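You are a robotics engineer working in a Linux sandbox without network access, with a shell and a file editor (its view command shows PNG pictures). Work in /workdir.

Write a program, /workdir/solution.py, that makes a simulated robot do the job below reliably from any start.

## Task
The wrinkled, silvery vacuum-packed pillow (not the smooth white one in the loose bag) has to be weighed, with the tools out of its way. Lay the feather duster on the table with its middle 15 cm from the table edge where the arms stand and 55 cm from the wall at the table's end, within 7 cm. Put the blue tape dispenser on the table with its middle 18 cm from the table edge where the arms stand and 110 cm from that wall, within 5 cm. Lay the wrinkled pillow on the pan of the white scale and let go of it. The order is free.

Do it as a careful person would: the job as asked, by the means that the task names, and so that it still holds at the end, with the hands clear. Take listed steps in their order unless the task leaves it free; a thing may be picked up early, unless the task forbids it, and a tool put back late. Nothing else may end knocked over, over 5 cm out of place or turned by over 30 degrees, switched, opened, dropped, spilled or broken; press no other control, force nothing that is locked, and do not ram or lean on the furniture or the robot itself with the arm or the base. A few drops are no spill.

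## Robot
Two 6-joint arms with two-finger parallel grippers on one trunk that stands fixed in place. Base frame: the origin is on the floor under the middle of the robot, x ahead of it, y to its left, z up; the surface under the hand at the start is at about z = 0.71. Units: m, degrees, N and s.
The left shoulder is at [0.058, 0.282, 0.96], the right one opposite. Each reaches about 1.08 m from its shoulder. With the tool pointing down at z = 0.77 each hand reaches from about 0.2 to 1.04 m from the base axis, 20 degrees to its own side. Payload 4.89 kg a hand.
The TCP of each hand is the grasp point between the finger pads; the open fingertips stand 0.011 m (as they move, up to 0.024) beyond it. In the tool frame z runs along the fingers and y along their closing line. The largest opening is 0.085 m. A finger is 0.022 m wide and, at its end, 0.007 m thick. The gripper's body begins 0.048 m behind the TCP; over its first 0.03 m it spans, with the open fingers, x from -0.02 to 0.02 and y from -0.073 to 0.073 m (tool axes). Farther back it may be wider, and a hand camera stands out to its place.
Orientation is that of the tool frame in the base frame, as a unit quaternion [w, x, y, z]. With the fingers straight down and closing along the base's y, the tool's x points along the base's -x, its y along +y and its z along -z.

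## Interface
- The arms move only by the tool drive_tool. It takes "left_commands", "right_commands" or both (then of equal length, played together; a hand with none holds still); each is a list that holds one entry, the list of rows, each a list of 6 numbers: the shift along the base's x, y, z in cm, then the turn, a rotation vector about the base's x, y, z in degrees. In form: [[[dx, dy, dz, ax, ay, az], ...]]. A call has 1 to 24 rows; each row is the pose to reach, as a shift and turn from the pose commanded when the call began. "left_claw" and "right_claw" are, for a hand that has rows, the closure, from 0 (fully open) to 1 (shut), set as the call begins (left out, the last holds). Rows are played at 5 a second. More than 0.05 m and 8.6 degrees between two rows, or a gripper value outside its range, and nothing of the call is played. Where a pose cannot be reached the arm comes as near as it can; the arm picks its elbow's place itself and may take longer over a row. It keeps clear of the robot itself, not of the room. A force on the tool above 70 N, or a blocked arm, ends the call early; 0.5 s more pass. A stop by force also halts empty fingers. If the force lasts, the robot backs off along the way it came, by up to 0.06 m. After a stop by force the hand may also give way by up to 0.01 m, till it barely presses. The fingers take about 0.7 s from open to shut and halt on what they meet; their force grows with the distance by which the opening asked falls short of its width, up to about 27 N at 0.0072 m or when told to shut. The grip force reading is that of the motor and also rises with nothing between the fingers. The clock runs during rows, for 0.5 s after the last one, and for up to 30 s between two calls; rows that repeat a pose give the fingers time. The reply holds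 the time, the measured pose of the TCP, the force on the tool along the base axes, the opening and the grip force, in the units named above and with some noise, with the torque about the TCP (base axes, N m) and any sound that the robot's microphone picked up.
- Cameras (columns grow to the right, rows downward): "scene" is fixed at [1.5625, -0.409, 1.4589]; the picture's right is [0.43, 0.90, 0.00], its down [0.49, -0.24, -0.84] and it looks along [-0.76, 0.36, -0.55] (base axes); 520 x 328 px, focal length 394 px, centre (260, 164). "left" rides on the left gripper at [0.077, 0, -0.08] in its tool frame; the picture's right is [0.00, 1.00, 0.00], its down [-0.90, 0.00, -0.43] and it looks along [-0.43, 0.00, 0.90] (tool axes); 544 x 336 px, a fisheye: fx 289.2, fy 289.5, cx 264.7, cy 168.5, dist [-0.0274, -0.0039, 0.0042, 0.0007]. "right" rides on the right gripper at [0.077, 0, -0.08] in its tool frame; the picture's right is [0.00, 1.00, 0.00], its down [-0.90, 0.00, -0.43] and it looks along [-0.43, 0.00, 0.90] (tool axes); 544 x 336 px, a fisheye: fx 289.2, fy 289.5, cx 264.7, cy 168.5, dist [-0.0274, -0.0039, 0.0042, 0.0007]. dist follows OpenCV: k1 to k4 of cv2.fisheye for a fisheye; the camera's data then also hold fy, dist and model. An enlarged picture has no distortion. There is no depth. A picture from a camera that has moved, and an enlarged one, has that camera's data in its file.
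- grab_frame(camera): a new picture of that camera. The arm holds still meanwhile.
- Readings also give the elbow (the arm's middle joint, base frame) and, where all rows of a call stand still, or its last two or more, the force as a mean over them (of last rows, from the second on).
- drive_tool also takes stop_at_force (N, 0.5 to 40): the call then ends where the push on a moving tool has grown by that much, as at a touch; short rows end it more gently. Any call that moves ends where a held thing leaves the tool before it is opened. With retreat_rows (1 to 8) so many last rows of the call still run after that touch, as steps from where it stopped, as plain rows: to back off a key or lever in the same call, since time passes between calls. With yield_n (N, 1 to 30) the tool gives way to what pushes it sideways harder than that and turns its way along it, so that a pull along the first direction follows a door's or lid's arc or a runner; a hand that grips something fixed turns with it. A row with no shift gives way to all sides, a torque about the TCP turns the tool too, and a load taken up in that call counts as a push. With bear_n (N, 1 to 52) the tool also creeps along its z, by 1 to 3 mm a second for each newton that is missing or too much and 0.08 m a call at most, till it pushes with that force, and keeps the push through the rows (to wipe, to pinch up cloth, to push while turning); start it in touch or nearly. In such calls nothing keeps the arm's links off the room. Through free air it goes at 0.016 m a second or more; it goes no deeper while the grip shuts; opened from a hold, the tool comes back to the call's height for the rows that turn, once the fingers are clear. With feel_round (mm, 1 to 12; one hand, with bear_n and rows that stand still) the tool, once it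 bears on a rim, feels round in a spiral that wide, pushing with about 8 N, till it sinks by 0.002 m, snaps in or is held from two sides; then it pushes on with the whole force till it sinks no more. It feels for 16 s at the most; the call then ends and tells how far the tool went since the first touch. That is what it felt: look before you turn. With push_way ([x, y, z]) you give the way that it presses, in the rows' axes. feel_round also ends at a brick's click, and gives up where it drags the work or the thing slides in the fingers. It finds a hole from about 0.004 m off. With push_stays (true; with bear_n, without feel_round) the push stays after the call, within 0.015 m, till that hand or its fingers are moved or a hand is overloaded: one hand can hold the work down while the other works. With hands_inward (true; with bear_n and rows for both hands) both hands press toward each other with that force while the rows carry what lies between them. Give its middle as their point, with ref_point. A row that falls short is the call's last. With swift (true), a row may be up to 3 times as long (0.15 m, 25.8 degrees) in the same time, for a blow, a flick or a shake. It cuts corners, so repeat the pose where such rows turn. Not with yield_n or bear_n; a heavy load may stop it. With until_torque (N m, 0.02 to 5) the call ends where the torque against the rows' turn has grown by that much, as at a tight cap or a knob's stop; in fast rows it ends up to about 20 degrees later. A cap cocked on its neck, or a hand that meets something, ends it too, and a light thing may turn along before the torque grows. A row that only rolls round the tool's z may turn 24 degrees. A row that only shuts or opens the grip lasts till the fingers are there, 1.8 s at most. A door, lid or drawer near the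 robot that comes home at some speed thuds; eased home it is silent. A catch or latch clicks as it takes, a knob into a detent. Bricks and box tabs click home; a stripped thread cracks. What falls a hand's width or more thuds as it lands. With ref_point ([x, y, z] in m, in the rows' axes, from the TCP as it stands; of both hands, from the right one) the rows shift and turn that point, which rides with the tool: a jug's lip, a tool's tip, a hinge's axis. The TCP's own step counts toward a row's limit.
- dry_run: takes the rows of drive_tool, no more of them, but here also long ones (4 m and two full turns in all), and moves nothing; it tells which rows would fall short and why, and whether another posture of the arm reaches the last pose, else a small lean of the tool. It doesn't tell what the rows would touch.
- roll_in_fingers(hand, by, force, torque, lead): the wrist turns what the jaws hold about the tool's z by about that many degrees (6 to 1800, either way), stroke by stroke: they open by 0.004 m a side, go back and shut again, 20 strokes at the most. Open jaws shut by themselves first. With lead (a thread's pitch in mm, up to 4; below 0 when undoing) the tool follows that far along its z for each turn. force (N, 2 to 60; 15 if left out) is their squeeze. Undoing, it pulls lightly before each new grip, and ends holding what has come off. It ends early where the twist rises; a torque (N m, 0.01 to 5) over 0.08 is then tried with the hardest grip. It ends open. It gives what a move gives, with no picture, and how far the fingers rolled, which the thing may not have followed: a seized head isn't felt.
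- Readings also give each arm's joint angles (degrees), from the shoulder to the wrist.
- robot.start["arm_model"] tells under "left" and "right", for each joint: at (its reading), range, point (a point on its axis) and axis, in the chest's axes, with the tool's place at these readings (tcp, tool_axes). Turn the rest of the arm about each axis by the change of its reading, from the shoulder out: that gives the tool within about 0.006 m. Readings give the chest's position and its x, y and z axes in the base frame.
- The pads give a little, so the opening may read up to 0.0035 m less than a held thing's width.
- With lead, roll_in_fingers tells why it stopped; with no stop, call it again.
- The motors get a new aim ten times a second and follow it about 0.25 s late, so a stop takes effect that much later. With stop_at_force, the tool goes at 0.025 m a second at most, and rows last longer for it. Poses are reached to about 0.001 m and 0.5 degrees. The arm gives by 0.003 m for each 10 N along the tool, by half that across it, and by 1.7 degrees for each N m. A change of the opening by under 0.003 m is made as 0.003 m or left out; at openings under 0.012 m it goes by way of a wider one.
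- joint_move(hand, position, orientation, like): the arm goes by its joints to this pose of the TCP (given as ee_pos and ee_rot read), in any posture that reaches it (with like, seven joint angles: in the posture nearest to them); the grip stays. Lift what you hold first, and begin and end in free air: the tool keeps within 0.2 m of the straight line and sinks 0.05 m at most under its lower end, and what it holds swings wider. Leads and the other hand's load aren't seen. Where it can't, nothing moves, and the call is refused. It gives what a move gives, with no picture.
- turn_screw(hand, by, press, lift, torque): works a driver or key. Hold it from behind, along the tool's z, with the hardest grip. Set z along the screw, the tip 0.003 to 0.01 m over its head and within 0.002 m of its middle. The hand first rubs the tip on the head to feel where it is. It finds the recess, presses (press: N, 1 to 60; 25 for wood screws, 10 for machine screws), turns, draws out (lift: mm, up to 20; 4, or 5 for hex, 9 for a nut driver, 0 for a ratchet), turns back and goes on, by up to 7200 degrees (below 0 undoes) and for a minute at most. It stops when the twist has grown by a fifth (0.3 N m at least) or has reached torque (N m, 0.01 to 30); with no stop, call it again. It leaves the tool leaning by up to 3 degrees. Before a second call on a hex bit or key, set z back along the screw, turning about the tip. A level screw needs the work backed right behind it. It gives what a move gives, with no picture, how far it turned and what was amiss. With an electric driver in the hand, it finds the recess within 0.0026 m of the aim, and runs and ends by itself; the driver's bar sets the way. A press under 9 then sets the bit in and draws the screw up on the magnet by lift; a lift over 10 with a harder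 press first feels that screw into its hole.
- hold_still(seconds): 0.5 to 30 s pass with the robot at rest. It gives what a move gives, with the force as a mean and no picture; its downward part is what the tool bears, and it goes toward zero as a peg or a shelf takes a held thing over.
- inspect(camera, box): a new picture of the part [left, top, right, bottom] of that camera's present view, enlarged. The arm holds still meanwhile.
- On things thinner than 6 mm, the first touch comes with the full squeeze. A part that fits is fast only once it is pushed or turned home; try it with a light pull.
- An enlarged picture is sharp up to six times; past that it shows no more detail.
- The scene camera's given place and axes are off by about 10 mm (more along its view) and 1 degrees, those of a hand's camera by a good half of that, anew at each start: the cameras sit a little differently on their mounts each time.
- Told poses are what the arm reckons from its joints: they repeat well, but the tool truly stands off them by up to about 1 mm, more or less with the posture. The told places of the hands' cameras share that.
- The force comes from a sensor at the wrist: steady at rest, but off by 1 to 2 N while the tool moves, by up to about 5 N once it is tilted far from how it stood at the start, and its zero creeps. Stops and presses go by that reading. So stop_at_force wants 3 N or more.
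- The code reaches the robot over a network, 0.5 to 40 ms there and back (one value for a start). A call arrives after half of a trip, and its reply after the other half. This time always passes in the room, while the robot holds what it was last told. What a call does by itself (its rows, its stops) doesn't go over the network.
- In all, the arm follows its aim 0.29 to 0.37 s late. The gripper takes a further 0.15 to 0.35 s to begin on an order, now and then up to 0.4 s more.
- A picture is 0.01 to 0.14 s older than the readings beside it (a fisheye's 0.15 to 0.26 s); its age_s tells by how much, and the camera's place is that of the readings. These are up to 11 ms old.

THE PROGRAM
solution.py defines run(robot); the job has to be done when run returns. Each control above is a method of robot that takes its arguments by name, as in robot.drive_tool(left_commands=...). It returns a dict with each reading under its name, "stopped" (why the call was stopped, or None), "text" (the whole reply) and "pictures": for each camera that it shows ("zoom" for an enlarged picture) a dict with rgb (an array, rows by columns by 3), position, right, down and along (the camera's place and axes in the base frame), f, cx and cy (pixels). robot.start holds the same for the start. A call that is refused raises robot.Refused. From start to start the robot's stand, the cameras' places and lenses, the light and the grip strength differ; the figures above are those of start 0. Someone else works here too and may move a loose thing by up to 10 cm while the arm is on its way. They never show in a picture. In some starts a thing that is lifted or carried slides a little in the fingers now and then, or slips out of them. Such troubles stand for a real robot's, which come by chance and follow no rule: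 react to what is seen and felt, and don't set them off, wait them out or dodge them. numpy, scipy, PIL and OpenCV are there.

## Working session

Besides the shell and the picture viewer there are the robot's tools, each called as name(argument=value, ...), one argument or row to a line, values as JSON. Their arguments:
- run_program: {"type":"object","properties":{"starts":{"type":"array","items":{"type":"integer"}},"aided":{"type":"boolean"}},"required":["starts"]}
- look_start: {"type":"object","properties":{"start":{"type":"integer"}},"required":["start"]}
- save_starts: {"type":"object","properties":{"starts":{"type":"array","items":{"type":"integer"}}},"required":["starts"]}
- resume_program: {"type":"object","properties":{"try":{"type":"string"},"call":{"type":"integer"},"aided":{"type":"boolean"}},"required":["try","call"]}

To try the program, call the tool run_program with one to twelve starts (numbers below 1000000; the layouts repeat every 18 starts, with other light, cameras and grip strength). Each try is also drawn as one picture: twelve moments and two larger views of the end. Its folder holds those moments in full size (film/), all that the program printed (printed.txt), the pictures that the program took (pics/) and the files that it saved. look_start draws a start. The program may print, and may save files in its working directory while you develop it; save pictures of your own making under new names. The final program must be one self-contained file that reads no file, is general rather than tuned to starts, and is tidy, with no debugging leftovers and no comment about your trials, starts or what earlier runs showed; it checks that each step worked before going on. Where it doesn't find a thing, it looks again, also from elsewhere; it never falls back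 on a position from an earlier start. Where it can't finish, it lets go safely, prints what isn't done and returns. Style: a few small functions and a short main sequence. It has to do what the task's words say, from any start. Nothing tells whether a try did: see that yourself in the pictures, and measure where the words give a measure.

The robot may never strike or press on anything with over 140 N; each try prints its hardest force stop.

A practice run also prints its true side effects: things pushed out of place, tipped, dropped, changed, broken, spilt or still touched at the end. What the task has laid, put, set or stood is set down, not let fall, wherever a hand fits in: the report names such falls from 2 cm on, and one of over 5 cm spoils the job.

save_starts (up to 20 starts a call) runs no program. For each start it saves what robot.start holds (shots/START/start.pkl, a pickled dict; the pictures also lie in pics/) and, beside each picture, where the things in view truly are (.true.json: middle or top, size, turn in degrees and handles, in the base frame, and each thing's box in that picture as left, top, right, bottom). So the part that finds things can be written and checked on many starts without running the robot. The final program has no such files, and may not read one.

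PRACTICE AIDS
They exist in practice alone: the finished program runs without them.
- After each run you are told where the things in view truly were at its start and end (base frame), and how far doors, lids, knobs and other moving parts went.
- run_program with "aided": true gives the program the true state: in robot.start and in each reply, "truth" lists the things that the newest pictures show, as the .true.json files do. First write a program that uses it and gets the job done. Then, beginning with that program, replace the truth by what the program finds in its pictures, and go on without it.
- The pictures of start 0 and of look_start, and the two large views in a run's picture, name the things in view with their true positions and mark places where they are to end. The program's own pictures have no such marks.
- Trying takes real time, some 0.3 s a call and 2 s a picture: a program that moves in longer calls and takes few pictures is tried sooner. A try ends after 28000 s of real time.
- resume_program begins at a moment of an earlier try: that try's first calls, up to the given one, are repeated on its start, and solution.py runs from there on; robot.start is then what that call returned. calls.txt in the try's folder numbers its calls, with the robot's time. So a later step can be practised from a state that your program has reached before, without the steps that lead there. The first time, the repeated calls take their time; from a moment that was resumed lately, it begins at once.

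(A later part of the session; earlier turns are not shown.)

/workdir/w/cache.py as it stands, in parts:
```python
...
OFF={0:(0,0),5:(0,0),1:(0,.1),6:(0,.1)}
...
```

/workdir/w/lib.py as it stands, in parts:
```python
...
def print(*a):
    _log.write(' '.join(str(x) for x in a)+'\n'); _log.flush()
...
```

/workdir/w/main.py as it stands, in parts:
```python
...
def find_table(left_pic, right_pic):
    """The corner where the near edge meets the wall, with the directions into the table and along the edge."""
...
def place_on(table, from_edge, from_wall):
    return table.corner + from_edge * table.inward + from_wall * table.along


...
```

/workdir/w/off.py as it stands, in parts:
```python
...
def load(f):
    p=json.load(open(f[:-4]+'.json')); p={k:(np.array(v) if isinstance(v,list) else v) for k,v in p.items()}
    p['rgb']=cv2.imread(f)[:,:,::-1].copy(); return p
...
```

run_program(
  starts=[300,301,302,303,304,305,306,307,308,309,310,311],
)

```text
start 300: the program ran to its end; ended at 181 s after 118 calls; force stops 0; side effects: none; picture: runs/034_start300/film.png
truly, at the start (base frame, m): feather duster middle [0.98, 0.436, 0.727], turned -170.0 degrees; packing table back strip top [0.365, -0.2, 0.71], turned 90.0 degrees; tape dispenser middle [0.586, -0.102, 0.758], turned 90.0 degrees; vacuum-packed pillow middle [0.92, -0.009, 0.74]; parcel scale pan top [0.618, -0.1, 0.728], turned -90.0 degrees; tape brake middle [0.622, -0.139, 0.758], turned to -0.0 degrees (shut 0.0, open 2.0); packing tape roll middle [0.618, -0.1, 0.758], turned to 0.0 degrees (shut 0.0, open 360.0); parcel scale tare button middle [0.514, -0.155, 0.729], slid to -0.0 (shut 0.0, open 0.002); parcel scale middle [0.6, -0.1, 0.719], turned -90.0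 degrees; packing tape roll middle [0.55, 0.35, 0.734], turned 90.0 degrees; packing tape roll middle [0.555, 0.49, 0.734], turned 90.0 degrees; bag bundle middle [0.819, 0.598, 0.78]; shipping label middle [0.55, 0.19, 0.71], turned -98.0 degrees
truly, at the end (base frame, m): feather duster middle [0.381, 0.108, 0.727], turned -90.0 degrees; packing table back strip top [0.365, -0.2, 0.71], turned 90.0 degrees; tape dispenser middle [0.408, -0.451, 0.74], turned 89.0 degrees; vacuum-packed pillow middle [0.624, -0.092, 0.756]; parcel scale pan top [0.618, -0.1, 0.728], turned -90.0 degrees; packing tape roll middle [0.441, -0.45, 0.74], turned to -5.7 degrees (shut 0.0, open 360.0); tape brake middle [0.444, -0.489, 0.74], turned to -0.0 degrees (shut 0.0, open 2.0); packing tape roll middle [0.55, 0.35, 0.734], turned 90.0 degrees; shipping label middle [0.55, 0.19, 0.71], turned -98.0 degrees; packing tape roll middle [0.555, 0.49, 0.734], turned 90.0 degrees
truly, parts that move: tape brake turns from 0 (shut) to 2 (open) degrees: -0 at the start, -0 to -0 on the way, -0 at the end; packing tape roll turns from 0 (shut) to 360 (open) degrees: 0 at the start, 0 to 0 on the way, 0 at the end; parcel scale tare button slides from 0 (shut) to 2 (open) mm: -0 at the start, -0 to -0 on the way, -0 at the end; packing tape roll turns from 0 (shut) to 360 (open) degrees: -0 at the start, -0 to -0 on the way, -0 at the end; packing tape roll turns from 0 (shut) to 360 (open) degrees: -0 at the start, -0 to -0 on the way, -0 at the end; packing tape roll turns from 0 (shut) to 360 (open) degrees: -1.8 at the start, -1.8 to -1.8 on the way, -1.8 at the end; packing tape roll turns from 0 (shut) to 360 (open) degrees: -5.5 at the start, -5.5 to -5.5 on the way, -5.5 at the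 end; packing tape roll turns from 0 (shut) to 360 (open) degrees: -5.5 at the start, -5.5 to -5.5 on the way, -5.5 at the end

start 301: the program ran to its end; ended at 197 s after 121 calls; force stops 0; side effects: none; picture: runs/034_start301/film.png
truly, at the start (base frame, m): feather duster middle [1.03, 0.386, 0.727], turned -170.0 degrees; packing table back strip top [0.415, -0.25, 0.71], turned 90.0 degrees; tape dispenser middle [0.636, -0.152, 0.758], turned 90.0 degrees; vacuum-packed pillow middle [0.97, -0.059, 0.74]; parcel scale pan top [0.668, -0.15, 0.728], turned -90.0 degrees; packing tape roll middle [0.6, 0.3, 0.734], turned 90.0 degrees; tape brake middle [0.672, -0.189, 0.758], turned to -0.0 degrees (shut 0.0, open 2.0); packing tape roll middle [0.605, 0.44, 0.734], turned 90.0 degrees; packing tape roll middle [0.668, -0.15, 0.758], turned to 0.0 degrees (shut 0.0, open 360.0); parcel scale tare button middle [0.564, -0.205, 0.729], slid to -0.0 (shut 0.0, open 0.002); shipping label middle [0.6, 0.14, 0.71], turned -98.0 degrees; parcel scale middle [0.65, -0.15, 0.719], turned -90.0 degrees; bag bundle middle [0.869, 0.548, 0.78]
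truly, at the end (base frame, m): feather duster middle [0.432, 0.043, 0.727], turned -94.0 degrees; packing table back strip top [0.415, -0.25, 0.71], turned 90.0 degrees; tape dispenser middle [0.448, -0.503, 0.74], turned 68.0 degrees; vacuum-packed pillow middle [0.675, -0.147, 0.756]; parcel scale pan top [0.668, -0.15, 0.728], turned -90.0 degrees; packing tape roll middle [0.479, -0.514, 0.74], turned to 4.0 degrees (shut 0.0, open 360.0); tape brake middle [0.469, -0.552, 0.74], turned to -0.0 degrees (shut 0.0, open 2.0); packing tape roll middle [0.6, 0.3, 0.734], turned 90.0 degrees; packing tape roll middle [0.605, 0.44, 0.734], turned 90.0 degrees; parcel scale tare button middle [0.564, -0.205, 0.729], slid to -0.0 (shut 0.0, open 0.002); shipping label middle [0.6, 0.14, 0.71], turned -98.0 degrees
truly, parts that move: tape brake turns from 0 (shut) to 2 (open) degrees: -0 at the start, -0 to -0 on the way, -0 at the end; packing tape roll turns from 0 (shut) to 360 (open) degrees: 0 at the start, 0 to 0 on the way, 0 at the end; parcel scale tare button slides from 0 (shut) to 2 (open) mm: -0 at the start, -0 to -0 on the way, -0 at the end; packing tape roll turns from 0 (shut) to 360 (open) degrees: 4.1 at the start, 4.1 to 4.1 on the way, 4.1 at the end; packing tape roll turns from 0 (shut) to 360 (open) degrees: 4.1 at the start, 4.1 to 4.1 on the way, 4.1 at the end; packing tape roll turns from 0 (shut) to 360 (open) degrees: 4 at the start, 4 to 4 on the way, 4 at the end; packing tape roll turns from 0 (shut) to 360 (open) degrees: 4 at the start, 4 to 4 on the way, 4 at the end; packing tape roll turns from 0 (shut) to 360 (open) degrees: 4 at the start, 4 to 4 on the way, 4 at the end

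start 302: the program ran to its end; ended at 189 s after 118 calls; force stops 0; side effects: none; picture: runs/034_start302/film.png
truly, at the start (base frame, m): feather duster middle [1.03, 0.486, 0.727], turned -170.0 degrees; packing table back strip top [0.415, -0.15, 0.71], turned 90.0 degrees; tape dispenser middle [0.636, -0.052, 0.758], turned 90.0 degrees; vacuum-packed pillow middle [0.97, 0.041, 0.74]; parcel scale pan top [0.668, -0.05, 0.728], turned -90.0 degrees; packing tape roll middle [0.6, 0.4, 0.734], turned 90.0 degrees; packing tape roll middle [0.605, 0.54, 0.734], turned 90.0 degrees; parcel scale tare button middle [0.564, -0.105, 0.729], slid to -0.0 (shut 0.0, open 0.002); tape brake middle [0.672, -0.089, 0.758], turned to -0.0 degrees (shut 0.0, open 2.0); packing tape roll middle [0.668, -0.05, 0.758], turned to 0.0 degrees (shut 0.0, open 360.0); shipping label middle [0.6, 0.24, 0.71], turned -98.0 degrees; parcel scale middle [0.65, -0.05, 0.719], turned -90.0 degrees; bag bundle middle [0.869, 0.648, 0.78]
truly, at the end (base frame, m): feather duster middle [0.429, 0.158, 0.727], turned -88.0 degrees; packing table back strip top [0.415, -0.15, 0.71], turned 90.0 degrees; tape dispenser middle [0.468, -0.407, 0.74], turned 99.0 degrees; vacuum-packed pillow middle [0.685, -0.047, 0.756]; parcel scale pan top [0.668, -0.05, 0.728], turned -90.0 degrees; packing tape roll middle [0.499, -0.399, 0.74], turned to -4.2 degrees (shut 0.0, open 360.0); tape brake middle [0.51, -0.437, 0.74], turned to -0.0 degrees (shut 0.0, open 2.0); packing tape roll middle [0.6, 0.4, 0.734], turned 90.0 degrees; shipping label middle [0.6, 0.24, 0.71], turned -98.0 degrees
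truly, parts that move: parcel scale tare button slides from 0 (shut) to 2 (open) mm: -0 at the start, -0 to -0 on the way, -0 at the end; tape brake turns from 0 (shut) to 2 (open) degrees: -0 at the start, -0 to -0 on the way, -0 at the end; packing tape roll turns from 0 (shut) to 360 (open) degrees: 0 at the start, 0 to 0 on the way, 0 at the end; packing tape roll turns from 0 (shut) to 360 (open) degrees: 0 at the start, -4.2 to 0 on the way, -4.2 at the end; packing tape roll turns from 0 (shut) to 360 (open) degrees: -3.8 at the start, -3.8 to -3.8 on the way, -3.8 at the end; packing tape roll turns from 0 (shut) to 360 (open) degrees: -3.9 at the start, -3.9 to -3.9 on the way, -3.9 at the end; packing tape roll turns from 0 (shut) to 360 (open) degrees: -4.1 at the start, -4.1 to -4.1 on the way, -4.1 at the end; packing tape roll turns from 0 (shut) to 360 (open) degrees: -4.1 at the start, -4.1 to -4.1 on the way, -4.1 at the end

start 303: the program ran to its end; ended at 184 s after 118 calls; force stops 0; side effects: none; picture: runs/034_start303/film.png
truly, at the start (base frame, m): feather duster middle [0.98, 0.436, 0.727], turned -170.0 degrees; packing table back strip top [0.365, -0.2, 0.71], turned 90.0 degrees; tape dispenser middle [0.586, -0.102, 0.758], turned 90.0 degrees; vacuum-packed pillow middle [0.92, -0.009, 0.74]; parcel scale pan top [0.618, -0.1, 0.728], turned -90.0 degrees; tape brake middle [0.622, -0.139, 0.758], turned to -0.0 degrees (shut 0.0, open 2.0); packing tape roll middle [0.618, -0.1, 0.758], turned to 0.0 degrees (shut 0.0, open 360.0); parcel scale tare button middle [0.514, -0.155, 0.729], slid to -0.0 (shut 0.0, open 0.002); parcel scale middle [0.6, -0.1, 0.719], turned -90.0 degrees; packing tape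 roll middle [0.55, 0.35, 0.734], turned 90.0 degrees; packing tape roll middle [0.555, 0.49, 0.734], turned 90.0 degrees; shipping label middle [0.55, 0.19, 0.71], turned -98.0 degrees; bag bundle middle [0.819, 0.598, 0.78]
truly, at the end (base frame, m): feather duster middle [0.377, 0.113, 0.727], turned -88.0 degrees; packing table back strip top [0.365, -0.2, 0.71], turned 90.0 degrees; tape dispenser middle [0.41, -0.441, 0.74], turned 82.0 degrees; vacuum-packed pillow middle [0.626, -0.091, 0.756]; parcel scale pan top [0.618, -0.1, 0.728], turned -90.0 degrees; packing tape roll middle [0.442, -0.443, 0.74], turned to 1.9 degrees (shut 0.0, open 360.0); tape brake middle [0.441, -0.483, 0.74], turned to -0.0 degrees (shut 0.0, open 2.0); packing tape roll middle [0.55, 0.35, 0.734], turned 90.0 degrees; shipping label middle [0.55, 0.19, 0.71], turned -98.0 degrees; packing tape roll middle [0.555, 0.49, 0.734], turned 90.0 degrees
truly, parts that move: tape brake turns from 0 (shut) to 2 (open) degrees: -0 at the start, -0 to -0 on the way, -0 at the end; packing tape roll turns from 0 (shut) to 360 (open) degrees: 0 at the start, 0 to 0 on the way, 0 at the end; parcel scale tare button slides from 0 (shut) to 2 (open) mm: -0 at the start, -0 to -0 on the way, -0 at the end; packing tape roll turns from 0 (shut) to 360 (open) degrees: 2 at the start, 2 to 2 on the way, 2 at the end; packing tape roll turns from 0 (shut) to 360 (open) degrees: 2 at the start, 2 to 2 on the way, 2 at the end; packing tape roll turns from 0 (shut) to 360 (open) degrees: 1.9 at the start, 1.9 to 1.9 on the way, 1.9 at the end; packing tape roll turns from 0 (shut) to 360 (open) degrees: 1.9 at the start, 1.9 to 1.9 on the way, 1.9 at the end; packing tape roll turns from 0 (shut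) to 360 (open) degrees: 1.9 at the start, 1.9 to 1.9 on the way, 1.9 at the end

start 304: the program ran to its end; ended at 198 s after 127 calls; force stops 0; side effects: none; picture: runs/034_start304/film.png
truly, at the start (base frame, m): feather duster middle [1.03, 0.486, 0.727], turned -170.0 degrees; packing table back strip top [0.415, -0.15, 0.71], turned 90.0 degrees; tape dispenser middle [0.636, -0.052, 0.758], turned 90.0 degrees; vacuum-packed pillow middle [0.97, 0.041, 0.74]; parcel scale pan top [0.668, -0.05, 0.728], turned -90.0 degrees; tape brake middle [0.672, -0.089, 0.758], turned to -0.0 degrees (shut 0.0, open 2.0); packing tape roll middle [0.668, -0.05, 0.758], turned to 0.0 degrees (shut 0.0, open 360.0); parcel scale tare button middle [0.564, -0.105, 0.729], slid to -0.0 (shut 0.0, open 0.002); parcel scale middle [0.65, -0.05, 0.719], turned -90.0 degrees; packing tape roll middle [0.605, 0.54, 0.734], turned 90.0 degrees; packing tape roll middle [0.6, 0.4, 0.734], turned 90.0 degrees
truly, at the end (base frame, m): feather duster middle [0.438, 0.12, 0.727], turned -93.0 degrees; packing table back strip top [0.415, -0.15, 0.71], turned 90.0 degrees; tape dispenser middle [0.464, -0.425, 0.74], turned 86.0 degrees; vacuum-packed pillow middle [0.671, -0.042, 0.756]; parcel scale pan top [0.668, -0.05, 0.728], turned -90.0 degrees; packing tape roll middle [0.496, -0.426, 0.74], turned to -0.0 degrees (shut 0.0, open 360.0); tape brake middle [0.498, -0.465, 0.74], turned to -0.0 degrees (shut 0.0, open 2.0); packing tape roll middle [0.6, 0.4, 0.734], turned 90.0 degrees; shipping label middle [0.6, 0.24, 0.71], turned -98.0 degrees
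truly, parts that move: tape brake turns from 0 (shut) to 2 (open) degrees: -0 at the start, -0 to -0 on the way, -0 at the end; packing tape roll turns from 0 (shut) to 360 (open) degrees: 0 at the start, 0 to 0 on the way, 0 at the end; parcel scale tare button slides from 0 (shut) to 2 (open) mm: -0 at the start, -0 to -0 on the way, -0 at the end; packing tape roll turns from 0 (shut) to 360 (open) degrees: 0 at the start, 0 to 0 on the way, 0 at the end; packing tape roll turns from 0 (shut) to 360 (open) degrees: 0 at the start, 0 to 0 on the way, 0 at the end; packing tape roll turns from 0 (shut) to 360 (open) degrees: -0 at the start, -0 to -0 on the way, -0 at the end; packing tape roll turns from 0 (shut) to 360 (open) degrees: -0 at the start, -0 to -0 on the way, -0 at the end; packing tape roll turns from 0 (shut) to 360 (open) degrees: -0 at the start, -0 to -0 on the way, -0 at the end

start 305: the program ran to its end; ended at 188 s after 118 calls; force stops 0; side effects: none; picture: runs/034_start305/film.png
truly, at the start (base frame, m): feather duster middle [0.98, 0.436, 0.727], turned -170.0 degrees; packing table back strip top [0.365, -0.2, 0.71], turned 90.0 degrees; tape dispenser middle [0.586, -0.102, 0.758], turned 90.0 degrees; vacuum-packed pillow middle [0.92, -0.009, 0.74]; parcel scale pan top [0.618, -0.1, 0.728], turned -90.0 degrees; tape brake middle [0.622, -0.139, 0.758], turned to -0.0 degrees (shut 0.0, open 2.0); packing tape roll middle [0.618, -0.1, 0.758], turned to 0.0 degrees (shut 0.0, open 360.0); packing tape roll middle [0.555, 0.49, 0.734], turned 90.0 degrees; parcel scale middle [0.6, -0.1, 0.719], turned -90.0 degrees; parcel scale tare button middle [0.514, -0.155, 0.729], slid to -0.0 (shut 0.0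, open 0.002); packing tape roll middle [0.55, 0.35, 0.734], turned 90.0 degrees
truly, at the end (base frame, m): feather duster middle [0.388, 0.091, 0.727], turned -92.0 degrees; packing table back strip top [0.365, -0.2, 0.71], turned 90.0 degrees; tape dispenser middle [0.42, -0.465, 0.74], turned 91.0 degrees; vacuum-packed pillow middle [0.624, -0.094, 0.756]; parcel scale pan top [0.618, -0.1, 0.728], turned -90.0 degrees; packing tape roll middle [0.452, -0.462, 0.74], turned to -1.6 degrees (shut 0.0, open 360.0); tape brake middle [0.457, -0.501, 0.74], turned to -0.0 degrees (shut 0.0, open 2.0); packing tape roll middle [0.55, 0.35, 0.734], turned 90.0 degrees; shipping label middle [0.55, 0.19, 0.71], turned -98.0 degrees; packing tape roll middle [0.555, 0.49, 0.734], turned 90.0 degrees
truly, parts that move: tape brake turns from 0 (shut) to 2 (open) degrees: -0 at the start, -0 to -0 on the way, -0 at the end; packing tape roll turns from 0 (shut) to 360 (open) degrees: 0 at the start, 0 to 0 on the way, 0 at the end; parcel scale tare button slides from 0 (shut) to 2 (open) mm: -0 at the start, -0 to -0 on the way, -0 at the end; packing tape roll turns from 0 (shut) to 360 (open) degrees: -1.2 at the start, -1.2 to -1.2 on the way, -1.2 at the end; packing tape roll turns from 0 (shut) to 360 (open) degrees: -1.2 at the start, -1.2 to -1.2 on the way, -1.2 at the end; packing tape roll turns from 0 (shut) to 360 (open) degrees: -1.2 at the start, -1.2 to -1.2 on the way, -1.2 at the end; packing tape roll turns from 0 (shut) to 360 (open) degrees: -1.5 at the start, -1.5 to -1.5 on the way, -1.5 at the end; packing tape roll turns from 0 (shut) to 360 (open) degrees: -1.5 at the start, -1.5 to -1.5 on the way, -1.5 at the end

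start 306: the program ran to its end; ended at 186 s after 118 calls; force stops 0; side effects: none; picture: runs/034_start306/film.png
truly, at the start (base frame, m): feather duster middle [0.98, 0.386, 0.727], turned -170.0 degrees; packing table back strip top [0.365, -0.25, 0.71], turned 90.0 degrees; tape dispenser middle [0.586, -0.152, 0.758], turned 90.0 degrees; vacuum-packed pillow middle [0.92, -0.059, 0.74]; parcel scale pan top [0.618, -0.15, 0.728], turned -90.0 degrees; tape brake middle [0.622, -0.189, 0.758], turned to -0.0 degrees (shut 0.0, open 2.0); packing tape roll middle [0.618, -0.15, 0.758], turned to 0.0 degrees (shut 0.0, open 360.0); parcel scale tare button middle [0.514, -0.205, 0.729], slid to -0.0 (shut 0.0, open 0.002); parcel scale middle [0.6, -0.15, 0.719], turned -90.0 degrees; packing tape roll middle [0.555, 0.44, 0.734], turned 90.0 degrees; packing tape roll middle [0.55, 0.3, 0.734], turned 90.0 degrees
truly, at the end (base frame, m): feather duster middle [0.377, 0.055, 0.727], turned -91.0 degrees; packing table back strip top [0.365, -0.25, 0.71], turned 90.0 degrees; tape dispenser middle [0.412, -0.507, 0.74], turned 86.0 degrees; vacuum-packed pillow middle [0.623, -0.146, 0.756]; parcel scale pan top [0.618, -0.15, 0.728], turned -90.0 degrees; packing tape roll middle [0.444, -0.507, 0.74], turned to -0.1 degrees (shut 0.0, open 360.0); tape brake middle [0.446, -0.546, 0.74], turned to -0.0 degrees (shut 0.0, open 2.0); packing tape roll middle [0.55, 0.3, 0.734], turned 90.0 degrees; packing tape roll middle [0.555, 0.44, 0.734], turned 90.0 degrees; shipping label middle [0.55, 0.14, 0.71], turned -98.0 degrees; parcel scale tare button middle [0.514, -0.205, 0.729], slid to -0.0 (shut 0.0, open 0.002)
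truly, parts that move: tape brake turns from 0 (shut) to 2 (open) degrees: -0 at the start, -0 to -0 on the way, -0 at the end; packing tape roll turns from 0 (shut) to 360 (open) degrees: 0 at the start, 0 to 0 on the way, 0 at the end; parcel scale tare button slides from 0 (shut) to 2 (open) mm: -0 at the start, -0 to -0 on the way, -0 at the end; packing tape roll turns from 0 (shut) to 360 (open) degrees: 0 at the start, 0 to 0 on the way, 0 at the end; packing tape roll turns from 0 (shut) to 360 (open) degrees: 0 at the start, 0 to 0 on the way, 0 at the end; packing tape roll turns from 0 (shut) to 360 (open) degrees: -0.1 at the start, -0.1 to -0.1 on the way, -0.1 at the end; packing tape roll turns from 0 (shut) to 360 (open) degrees: -0.1 at the start, -0.1 to -0.1 on the way, -0.1 at the end; packing tape roll turns from 0 (shut) to 360 (open) degrees: -0.1 at the start, -0.1 to -0.1 on the way, -0.1 at the end

start 307: the program ran to its end; ended at 190 s after 118 calls; force stops 0; side effects: none; picture: runs/034_start307/film.png
truly, at the start (base frame, m): feather duster middle [0.98, 0.486, 0.727], turned -170.0 degrees; packing table back strip top [0.365, -0.15, 0.71], turned 90.0 degrees; tape dispenser middle [0.586, -0.052, 0.758], turned 90.0 degrees; vacuum-packed pillow middle [0.92, 0.041, 0.74]; parcel scale pan top [0.618, -0.05, 0.728], turned -90.0 degrees; tape brake middle [0.622, -0.089, 0.758], turned to -0.0 degrees (shut 0.0, open 2.0); packing tape roll middle [0.618, -0.05, 0.758], turned to 0.0 degrees (shut 0.0, open 360.0); packing tape roll middle [0.555, 0.54, 0.734], turned 90.0 degrees; parcel scale middle [0.6, -0.05, 0.719], turned -90.0 degrees; parcel scale tare button middle [0.514, -0.105, 0.729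], slid to -0.0 (shut 0.0, open 0.002); packing tape roll middle [0.55, 0.4, 0.734], turned 90.0 degrees
truly, at the end (base frame, m): feather duster middle [0.394, 0.142, 0.727], turned -94.0 degrees; packing table back strip top [0.365, -0.15, 0.71], turned 90.0 degrees; tape dispenser middle [0.411, -0.406, 0.74], turned 88.0 degrees; vacuum-packed pillow middle [0.625, -0.043, 0.756]; parcel scale pan top [0.618, -0.05, 0.728], turned -90.0 degrees; packing tape roll middle [0.444, -0.405, 0.74], turned to -1.3 degrees (shut 0.0, open 360.0); tape brake middle [0.446, -0.445, 0.74], turned to -0.0 degrees (shut 0.0, open 2.0); packing tape roll middle [0.55, 0.4, 0.734], turned 90.0 degrees; shipping label middle [0.55, 0.24, 0.71], turned -98.0 degrees
truly, parts that move: tape brake turns from 0 (shut) to 2 (open) degrees: -0 at the start, -0 to -0 on the way, -0 at the end; packing tape roll turns from 0 (shut) to 360 (open) degrees: 0 at the start, 0 to 0 on the way, 0 at the end; parcel scale tare button slides from 0 (shut) to 2 (open) mm: -0 at the start, -0 to -0 on the way, -0 at the end; packing tape roll turns from 0 (shut) to 360 (open) degrees: -1 at the start, -1 to -1 on the way, -1 at the end; packing tape roll turns from 0 (shut) to 360 (open) degrees: -1 at the start, -1 to -1 on the way, -1 at the end; packing tape roll turns from 0 (shut) to 360 (open) degrees: -1.2 at the start, -1.2 to -1.2 on the way, -1.2 at the end; packing tape roll turns from 0 (shut) to 360 (open) degrees: -1.3 at the start, -1.3 to -1.3 on the way, -1.3 at the end; packing tape roll turns from 0 (shut) to 360 (open) degrees: -1.3 at the start, -1.3 to -1.3 on the way, -1.3 at the end

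start 308: the program ran to its end; ended at 185 s after 118 calls; force stops 0; side effects: none; picture: runs/034_start308/film.png
truly, at the start (base frame, m): feather duster middle [1.03, 0.386, 0.727], turned -170.0 degrees; packing table back strip top [0.415, -0.25, 0.71], turned 90.0 degrees; tape dispenser middle [0.636, -0.152, 0.758], turned 90.0 degrees; vacuum-packed pillow middle [0.97, -0.059, 0.74]; parcel scale pan top [0.668, -0.15, 0.728], turned -90.0 degrees; tape brake middle [0.672, -0.189, 0.758], turned to -0.0 degrees (shut 0.0, open 2.0); packing tape roll middle [0.668, -0.15, 0.758], turned to 0.0 degrees (shut 0.0, open 360.0); parcel scale tare button middle [0.564, -0.205, 0.729], slid to -0.0 (shut 0.0, open 0.002); parcel scale middle [0.65, -0.15, 0.719], turned -90.0 degrees; packing tape roll middle [0.605, 0.44, 0.734], turned 90.0 degrees; packing tape roll middle [0.6, 0.3, 0.734], turned 90.0 degrees
truly, at the end (base frame, m): feather duster middle [0.433, 0.055, 0.727], turned -92.0 degrees; packing table back strip top [0.415, -0.25, 0.71], turned 90.0 degrees; tape dispenser middle [0.464, -0.509, 0.74], turned 94.0 degrees; vacuum-packed pillow middle [0.676, -0.145, 0.756]; parcel scale pan top [0.668, -0.15, 0.728], turned -90.0 degrees; packing tape roll middle [0.497, -0.505, 0.74], turned to -2.5 degrees (shut 0.0, open 360.0); tape brake middle [0.504, -0.544, 0.74], turned to -0.0 degrees (shut 0.0, open 2.0); packing tape roll middle [0.6, 0.3, 0.734], turned 90.0 degrees; packing tape roll middle [0.605, 0.44, 0.734], turned 90.0 degrees; parcel scale tare button middle [0.564, -0.205, 0.729], slid to -0.0 (shut 0.0, open 0.002); shipping label middle [0.6, 0.14, 0.71], turned -98.0 degrees
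truly, parts that move: tape brake turns from 0 (shut) to 2 (open) degrees: -0 at the start, -0 to -0 on the way, -0 at the end; packing tape roll turns from 0 (shut) to 360 (open) degrees: 0 at the start, 0 to 0 on the way, 0 at the end; parcel scale tare button slides from 0 (shut) to 2 (open) mm: -0 at the start, -0 to -0 on the way, -0 at the end; packing tape roll turns from 0 (shut) to 360 (open) degrees: -2.3 at the start, -2.3 to -2.3 on the way, -2.3 at the end; packing tape roll turns from 0 (shut) to 360 (open) degrees: -2.3 at the start, -2.3 to -2.3 on the way, -2.3 at the end; packing tape roll turns from 0 (shut) to 360 (open) degrees: -2.5 at the start, -2.5 to -2.5 on the way, -2.5 at the end; packing tape roll turns from 0 (shut) to 360 (open) degrees: -2.5 at the start, -2.5 to -2.5 on the way, -2.5 at the end; packing tape roll turns from 0 (shut) to 360 (open) degrees: -2.5 at the start, -2.5 to -2.5 on the way, -2.5 at the end

start 309: the program ran to its end; ended at 190 s after 118 calls; force stops 0; side effects: none; picture: runs/034_start309/film.png
truly, at the start (base frame, m): feather duster middle [1.03, 0.486, 0.727], turned -170.0 degrees; packing table back strip top [0.415, -0.15, 0.71], turned 90.0 degrees; tape dispenser middle [0.636, -0.052, 0.758], turned 90.0 degrees; vacuum-packed pillow middle [0.97, 0.041, 0.74]; parcel scale pan top [0.668, -0.05, 0.728], turned -90.0 degrees; tape brake middle [0.672, -0.089, 0.758], turned to -0.0 degrees (shut 0.0, open 2.0); packing tape roll middle [0.668, -0.05, 0.758], turned to 0.0 degrees (shut 0.0, open 360.0); parcel scale tare button middle [0.564, -0.105, 0.729], slid to -0.0 (shut 0.0, open 0.002); parcel scale middle [0.65, -0.05, 0.719], turned -90.0 degrees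; packing tape roll middle [0.605, 0.54, 0.734], turned 90.0 degrees; packing tape roll middle [0.6, 0.4, 0.734], turned 90.0 degrees
truly, at the end (base frame, m): feather duster middle [0.424, 0.178, 0.727], turned -86.0 degrees; packing table back strip top [0.415, -0.15, 0.71], turned 90.0 degrees; tape dispenser middle [0.457, -0.381, 0.74], turned 88.0 degrees; vacuum-packed pillow middle [0.678, -0.051, 0.756]; parcel scale pan top [0.668, -0.05, 0.728], turned -90.0 degrees; tape brake middle [0.492, -0.419, 0.74], turned to -0.0 degrees (shut 0.0, open 2.0); packing tape roll middle [0.489, -0.38, 0.74], turned to -1.7 degrees (shut 0.0, open 360.0); packing tape roll middle [0.6, 0.4, 0.734], turned 90.0 degrees; shipping label middle [0.6, 0.24, 0.71], turned -98.0 degrees
truly, parts that move: tape brake turns from 0 (shut) to 2 (open) degrees: -0 at the start, -0 to -0 on the way, -0 at the end; packing tape roll turns from 0 (shut) to 360 (open) degrees: 0 at the start, 0 to 0 on the way, 0 at the end; parcel scale tare button slides from 0 (shut) to 2 (open) mm: -0 at the start, -0 to -0 on the way, -0 at the end; packing tape roll turns from 0 (shut) to 360 (open) degrees: 0 at the start, -1.7 to 0 on the way, -1.7 at the end; packing tape roll turns from 0 (shut) to 360 (open) degrees: 0 at the start, 0 to 0 on the way, 0 at the end; packing tape roll turns from 0 (shut) to 360 (open) degrees: 0 at the start, 0 to 0 on the way, 0 at the end; packing tape roll turns from 0 (shut) to 360 (open) degrees: 0 at the start, 0 to 0 on the way, 0 at the end; packing tape roll turns from 0 (shut) to 360 (open) degrees: 0 at the start, 0 to 0 on the way, 0 at the end

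start 310: the program ran to its end; ended at 184 s after 121 calls; force stops 0; side effects: none; picture: runs/034_start310/film.png
truly, at the start (base frame, m): feather duster middle [0.98, 0.436, 0.727], turned -170.0 degrees; packing table back strip top [0.365, -0.2, 0.71], turned 90.0 degrees; tape dispenser middle [0.586, -0.102, 0.758], turned 90.0 degrees; vacuum-packed pillow middle [0.92, -0.009, 0.74]; parcel scale pan top [0.618, -0.1, 0.728], turned -90.0 degrees; tape brake middle [0.622, -0.139, 0.758], turned to -0.0 degrees (shut 0.0, open 2.0); packing tape roll middle [0.618, -0.1, 0.758], turned to 0.0 degrees (shut 0.0, open 360.0); packing tape roll middle [0.55, 0.35, 0.734], turned 90.0 degrees; parcel scale middle [0.6, -0.1, 0.719], turned -90.0 degrees; parcel scale tare button middle [0.514, -0.155, 0.729], slid to -0.0 (shut 0.0, open 0.002); shipping label middle [0.55, 0.19, 0.71], turned -98.0 degrees; packing tape roll middle [0.555, 0.49, 0.734], turned 90.0 degrees; bag bundle middle [0.819, 0.598, 0.78]
truly, at the end (base frame, m): feather duster middle [0.387, 0.093, 0.727], turned -92.0 degrees; packing table back strip top [0.365, -0.2, 0.71], turned 90.0 degrees; tape dispenser middle [0.408, -0.466, 0.74], turned 93.0 degrees; vacuum-packed pillow middle [0.628, -0.091, 0.756]; parcel scale pan top [0.618, -0.1, 0.728], turned -90.0 degrees; packing tape roll middle [0.44, -0.462, 0.74], turned to -2.4 degrees (shut 0.0, open 360.0); tape brake middle [0.447, -0.501, 0.74], turned to -0.0 degrees (shut 0.0, open 2.0); packing tape roll middle [0.55, 0.35, 0.734], turned 90.0 degrees; shipping label middle [0.55, 0.19, 0.71], turned -98.0 degrees; packing tape roll middle [0.555, 0.49, 0.734], turned 90.0 degrees
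truly, parts that move: tape brake turns from 0 (shut) to 2 (open) degrees: -0 at the start, -0 to -0 on the way, -0 at the end; packing tape roll turns from 0 (shut) to 360 (open) degrees: 0 at the start, 0 to 0 on the way, 0 at the end; parcel scale tare button slides from 0 (shut) to 2 (open) mm: -0 at the start, -0 to -0 on the way, -0 at the end; packing tape roll turns from 0 (shut) to 360 (open) degrees: -2.1 at the start, -2.1 to -2.1 on the way, -2.1 at the end; packing tape roll turns from 0 (shut) to 360 (open) degrees: -2.1 at the start, -2.1 to -2.1 on the way, -2.1 at the end; packing tape roll turns from 0 (shut) to 360 (open) degrees: -2.3 at the start, -2.3 to -2.3 on the way, -2.3 at the end; packing tape roll turns from 0 (shut) to 360 (open) degrees: -2.3 at the start, -2.3 to -2.3 on the way, -2.3 at the end; packing tape roll turns from 0 (shut) to 360 (open) degrees: -2.4 at the start, -2.4 to -2.4 on the way, -2.4 at the end

start 311: the program ran to its end; ended at 185 s after 122 calls; force stops 0; side effects: none; picture: runs/034_start311/film.png
truly, at the start (base frame, m): feather duster middle [0.98, 0.386, 0.727], turned -170.0 degrees; packing table back strip top [0.365, -0.25, 0.71], turned 90.0 degrees; tape dispenser middle [0.586, -0.152, 0.758], turned 90.0 degrees; vacuum-packed pillow middle [0.92, -0.059, 0.74]; parcel scale pan top [0.618, -0.15, 0.728], turned -90.0 degrees; tape brake middle [0.622, -0.189, 0.758], turned to -0.0 degrees (shut 0.0, open 2.0); packing tape roll middle [0.618, -0.15, 0.758], turned to 0.0 degrees (shut 0.0, open 360.0); parcel scale middle [0.6, -0.15, 0.719], turned -90.0 degrees; packing tape roll middle [0.555, 0.44, 0.734], turned 90.0 degrees; parcel scale tare button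 middle [0.514, -0.205, 0.729], slid to -0.0 (shut 0.0, open 0.002); packing tape roll middle [0.55, 0.3, 0.734], turned 90.0 degrees
truly, at the end (base frame, m): feather duster middle [0.374, 0.066, 0.727], turned -90.0 degrees; packing table back strip top [0.365, -0.25, 0.71], turned 90.0 degrees; tape dispenser middle [0.415, -0.506, 0.74], turned 100.0 degrees; vacuum-packed pillow middle [0.626, -0.151, 0.756]; parcel scale pan top [0.618, -0.15, 0.728], turned -90.0 degrees; packing tape roll middle [0.447, -0.498, 0.74], turned to 6.4 degrees (shut 0.0, open 360.0); tape brake middle [0.458, -0.536, 0.74], turned to -0.0 degrees (shut 0.0, open 2.0); packing tape roll middle [0.55, 0.3, 0.734], turned 90.0 degrees; packing tape roll middle [0.555, 0.44, 0.734], turned 90.0 degrees; shipping label middle [0.55, 0.14, 0.71], turned -98.0 degrees; parcel scale tare button middle [0.514, -0.205, 0.729], slid to -0.0 (shut 0.0, open 0.002)
truly, parts that move: tape brake turns from 0 (shut) to 2 (open) degrees: -0 at the start, -0 to -0 on the way, -0 at the end; packing tape roll turns from 0 (shut) to 360 (open) degrees: 0 at the start, 0 to 0 on the way, -0 at the end; parcel scale tare button slides from 0 (shut) to 2 (open) mm: -0 at the start, -0 to -0 on the way, -0 at the end; packing tape roll turns from 0 (shut) to 360 (open) degrees: -4.3 at the start, -4.3 to -4.3 on the way, -4.3 at the end; packing tape roll turns from 0 (shut) to 360 (open) degrees: -4.3 at the start, -4.3 to -4.3 on the way, -4.3 at the end; packing tape roll turns from 0 (shut) to 360 (open) degrees: -4.4 at the start, -4.4 to -4.4 on the way, -4.4 at the end; packing tape roll turns from 0 (shut) to 360 (open) degrees: 6.3 at the start, 6.3 to 6.3 on the way, 6.3 at the end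; packing tape roll turns from 0 (shut) to 360 (open) degrees: 6.3 at the start, 6.3 to 6.3 on the way, 6.3 at the end
```

```bash
cd /workdir && python3 - <<'E'
import numpy as np
R={300:((0.618,-0.1),(0.381,0.108),(0.408,-0.451),(0.624,-0.092)),
301:((0.668,-0.15),(0.432,0.043),(0.448,-0.503),(0.675,-0.147)),
302:((0.668,-0.05),(0.429,0.158),(0.468,-0.407),(0.685,-0.047)),
303:((0.618,-0.1),(0.377,0.113),(0.41,-0.441),(0.626,-0.091)),
304:((0.668,-0.05),(0.438,0.12),(0.464,-0.425),(0.671,-0.042)),
305:((0.618,-0.1),(0.388,0.091),(0.42,-0.465),(0.624,-0.094)),
306:((0.618,-0.15),(0.377,0.055),(0.412,-0.507),(0.623,-0.146)),
307:((0.618,-0.05),(0.394,0.142),(0.411,-0.406),(0.625,-0.043)),
308:((0.668,-0.15),(0.433,0.055),(0.464,-0.509),(0.676,-0.145)),
309:((0.668,-0.05),(0.424,0.178),(0.457,-0.381),(0.678,-0.051)),
310:((0.618,-0.1),(0.387,0.093),(0.408,-0.466),(0.628,-0.091)),
311:((0.618,-0.15),(0.374,0.066),(0.415,-0.506),(0.626,-0.151))}
for k,(pan,du,di,pi) in R.items():
    o=np.array(pan)-[0.618,-0.15]
    print(k,'duster %.1f  dispenser %.1f  pillow %.1f cm'%tuple(100*np.linalg.norm(np.array(a)-b) for a,b in((du,o+[0.385,0.05]),(di,o+[0.415,-0.5]),(pi,np.array(pan)))))
E
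for d in runs/034_*; do echo "$d printed: [$(cat $d/printed.txt)]"; done
for k in 300 301 304 310 311; do echo == $k; awk '{print $0}' runs/034_start$k/calls.txt | head -3; python3 - <<E
import re
L=open('runs/034_start$k/calls.txt').read().splitlines()
s=''
for l in L:
    s+= 'G' if 'grab_frame' in l else 'h' if 'hold_still' in l else 'd' if 'drive_tool' in l else '?'
print(s)
E
done
```

```text
300 duster 0.9  dispenser 0.7  pillow 1.0 cm
301 duster 0.8  dispenser 1.7  pillow 0.8 cm
302 duster 1.0  dispenser 0.8  pillow 1.7 cm
303 duster 1.5  dispenser 1.0  pillow 1.2 cm
304 duster 3.0  dispenser 2.5  pillow 0.9 cm
305 duster 0.9  dispenser 1.6  pillow 0.8 cm
306 duster 0.9  dispenser 0.8  pillow 0.6 cm
307 duster 1.2  dispenser 0.7  pillow 1.0 cm
308 duster 0.5  dispenser 0.9  pillow 0.9 cm
309 duster 3.0  dispenser 2.1  pillow 1.0 cm
310 duster 0.7  dispenser 1.7  pillow 1.3 cm
311 duster 1.9  dispenser 0.6  pillow 0.8 cm
runs/034_start300 printed: []
runs/034_start301 printed: []
runs/034_start302 printed: []
runs/034_start303 printed: []
runs/034_start304 printed: []
runs/034_start305 printed: []
runs/034_start306 printed: []
runs/034_start307 printed: []
runs/034_start308 printed: []
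runs/034_start309 printed: []
runs/034_start310 printed: []
runs/034_start311 printed: []
== 300
1 2.1 s drive_tool
2 3.4 s hold_still
3 3.5 s grab_frame
dhGGdhGdhGdhGddhGddhddhddhddhGdhGdhGdhGddhGddhddhddhddhGdhGdhGdhGdhGdhGGddhhGdGdhdhdhdhdhdddddhGdhGdhGdhGdhGdhGdhGdhGd
== 301
1 2.5 s drive_tool
2 3.8 s hold_still
3 3.8 s grab_frame
dhGGdhGdhGdhGddhGddhddhddhddhGdhGdhGdhGdhGddhGddhddhddhddhGdhGdhGdhGdhGdhGGddhhGdGdhdhdhdhdhdddddhGdhGdhGdhGdhGdhGdhGdhGd
== 304
1 2.5 s drive_tool
2 3.9 s hold_still
3 3.9 s grab_frame
dhGGdhGdhGdhGddhGddhddhddhddhGdhGdhGdhGddhGddhddhddhddhGdhGdhGdhGdhGdhGdhGdhGdhGGddhhGdGdhdhdhdhdhdddddhGdhGdhGdhGdhGdhGdhGdhGd
== 310
1 2.7 s drive_tool
2 4.0 s hold_still
3 4.0 s grab_frame
dhGGdhGdhGdhGddhGddhddhddhddhGdhGdhGdhGdhGddhGddhddhddhddhGdhGdhGdhGdhGdhGGddhhGdGdhdhdhdhdhdddddhGdhGdhGdhGdhGdhGdhGdhGd
== 311
1 1.5 s drive_tool
2 3.8 s drive_tool
3 5.2 s hold_still
ddhGGdhGdhGdhGddhGddhddhddhddhGdhGdhGdhGdhGddhGddhddhddhddhGdhGdhGdhGdhGdhGGddhhGdGdhdhdhdhdhdddddhGdhGdhGdhGdhGdhGdhGdhGd
```

View /workdir/runs/034_start304/film.png

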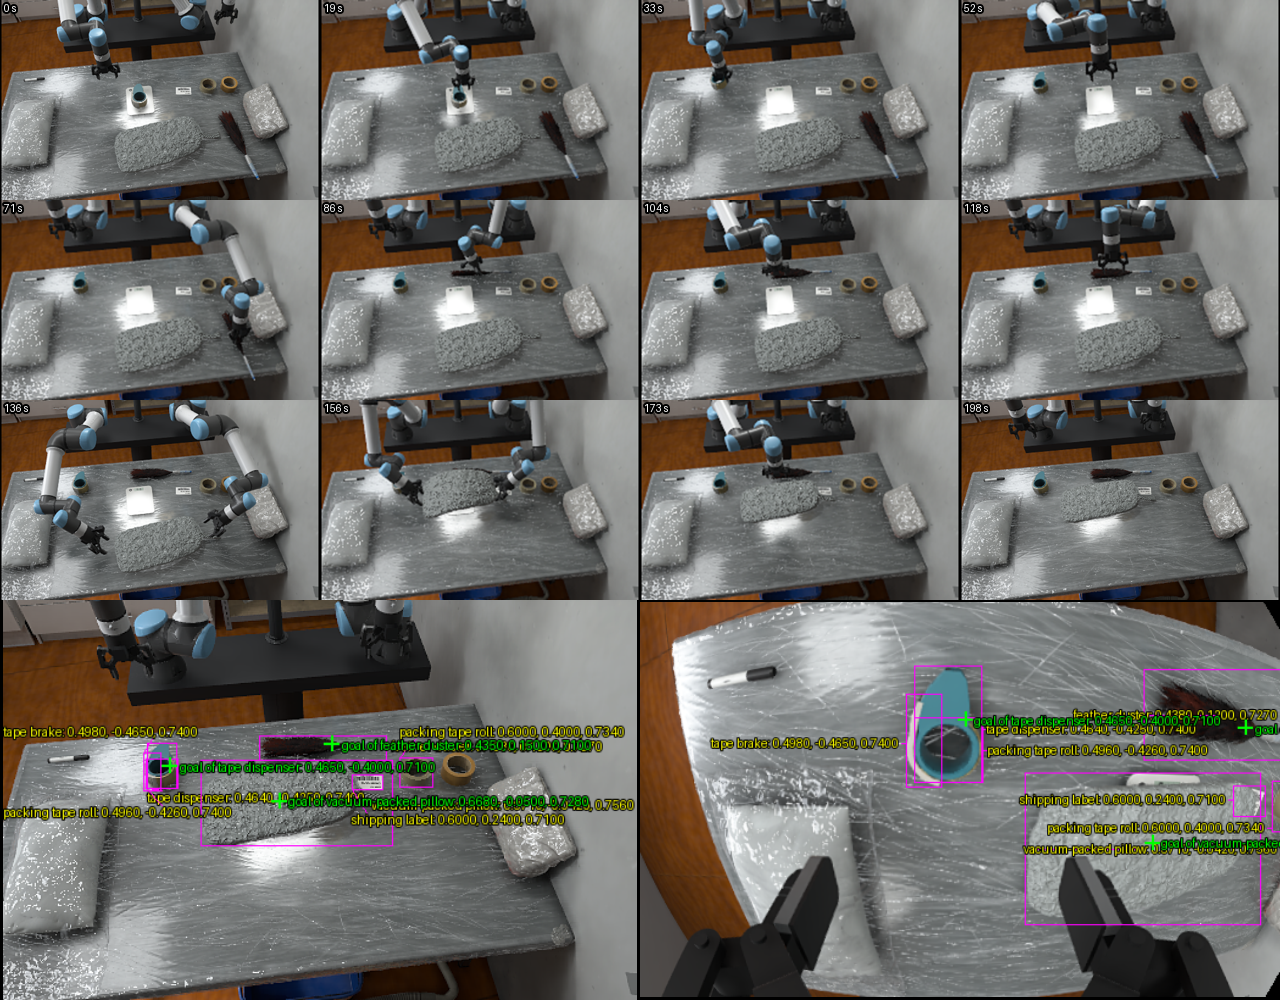

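```bash
cd /workdir && cat w/off.py | head -30; cat w/cache.py | head -20; ls runs | wc -l; ls runs/034_start304/pics | head -12; cat > w/t20.py <<'E'
import sys,os,json; sys.path.insert(0,'w')
import main; from main import *; from off import *; from cache import OFF
np.set_printoptions(precision=3,suppress=True,linewidth=200)
seen={}
for d in sorted(glob.glob('runs/*_start*')):
    k=int(d.split('start')[1])
    F=[f for f in sorted(glob.glob(d+'/pics/*.png')) if '/000_' not in f][:2]
    if len(F)<2 or 'left' not in F[0] or 'right' not in F[1]: continue
    l,r=load(F[0]),load(F[1])
    if abs(l['position'][2]-1.2)>0.05 or l['along'][0]>0.3: continue
    t=find_table(l,r)
    if not t: print(d,'none'); continue
    o=np.array(OFF[k%18])
    g=place_on(t,0.18,1.10)-o-[0.415,-0.5]; g2=place_on(t,0.15,0.55)-o-[0.385,0.05]
    seen[k]=(o[1],*g,*g2,l['position'][1],l['position'][2])
A=np.array(list(seen.values()))
for y in (0,0.05,0.1):
    B=A[A[:,0]==y]; print(y,len(B),'mean',B[:,1:].mean(0),'sd',B[:,1:5].std(0),'max',abs(B[:,1:5]).max(0))
print(np.sort(np.hypot(A[:,1],A[:,2])))
E
python3 w/t20.py
```

```text
import cv2,json,glob,numpy as np
def load(f):
    p=json.load(open(f[:-4]+'.json')); p={k:(np.array(v) if isinstance(v,list) else v) for k,v in p.items()}
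    p['rgb']=cv2.imread(f)[:,:,::-1].copy(); return p
def pics(run): return [load(f) for f in sorted(glob.glob(run+'/pics/*.png'))]
def truth(run): return {t['name']:t for t in json.load(open(run+'/truth.json'))}
import sys,os,pickle; sys.path.insert(0,'w')
from main import *; from tri import *
from multiprocessing import Pool
OFF={0:(0,0),5:(0,0),1:(0,.1),6:(0,.1)}
for k in (2,7,10,13): OFF[k]=(.05,0)
for k in (3,8,11,14,16): OFF[k]=(.05,.1)
for k in (4,9,12,15,17): OFF[k]=(0,.05)
def one(run):
  fn='w/hc_'+run[5:]+'.pkl'
  if not os.path.exists(fn):
    off=np.array(OFF[int(run.split('start')[1])%18])
    pickle.dump([(f'{run[9:]}:{k}',off,near,height_map(P,grid(near,0.3,0.5)).astype('f4')) for k,(f,P,near) in enumerate(triples(run))],open(fn,'wb'))
if __name__=='__main__':
  with Pool(2) as p: p.map(one,sorted(sum((glob.glob('runs/'+a) for a in sys.argv[1:]),[])))
94
000_left.json
000_left.png
000_right.json
000_right.png
000_scene.json
000_scene.png
003_left.json
003_left.png
004_right.json
004_right.png
008_right.json
008_right.png
0 23 mean [-0.004 -0.001 -0.005 -0.001  0.293  1.197] sd [0.006 0.006 0.005 0.006] max [0.017 0.013 0.013 0.013]
0.05 17 mean [-0.002  0.004 -0.005  0.004  0.293  1.197] sd [0.005 0.006 0.005 0.006] max [0.009 0.012 0.014 0.013]
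0.1 22 mean [-0.003  0.003 -0.003  0.003  0.292  1.196] sd [0.005 0.01  0.005 0.01 ] max [0.016 0.025 0.01  0.025]
[0.    0.001 0.004 0.004 0.004 0.004 0.004 0.005 0.005 0.005 0.005 0.005 0.005 0.005 0.006 0.006 0.006 0.006 0.007 0.007 0.007 0.007 0.007 0.007 0.008 0.008 0.008 0.008 0.008 0.009 0.009 0.009 0.009
 0.009 0.009 0.01  0.01  0.01  0.01  0.01  0.01  0.011 0.011 0.011 0.011 0.012 0.012 0.012 0.012 0.012 0.013 0.013 0.014 0.014 0.015 0.015 0.015 0.018 0.018 0.02  0.021 0.027]
```

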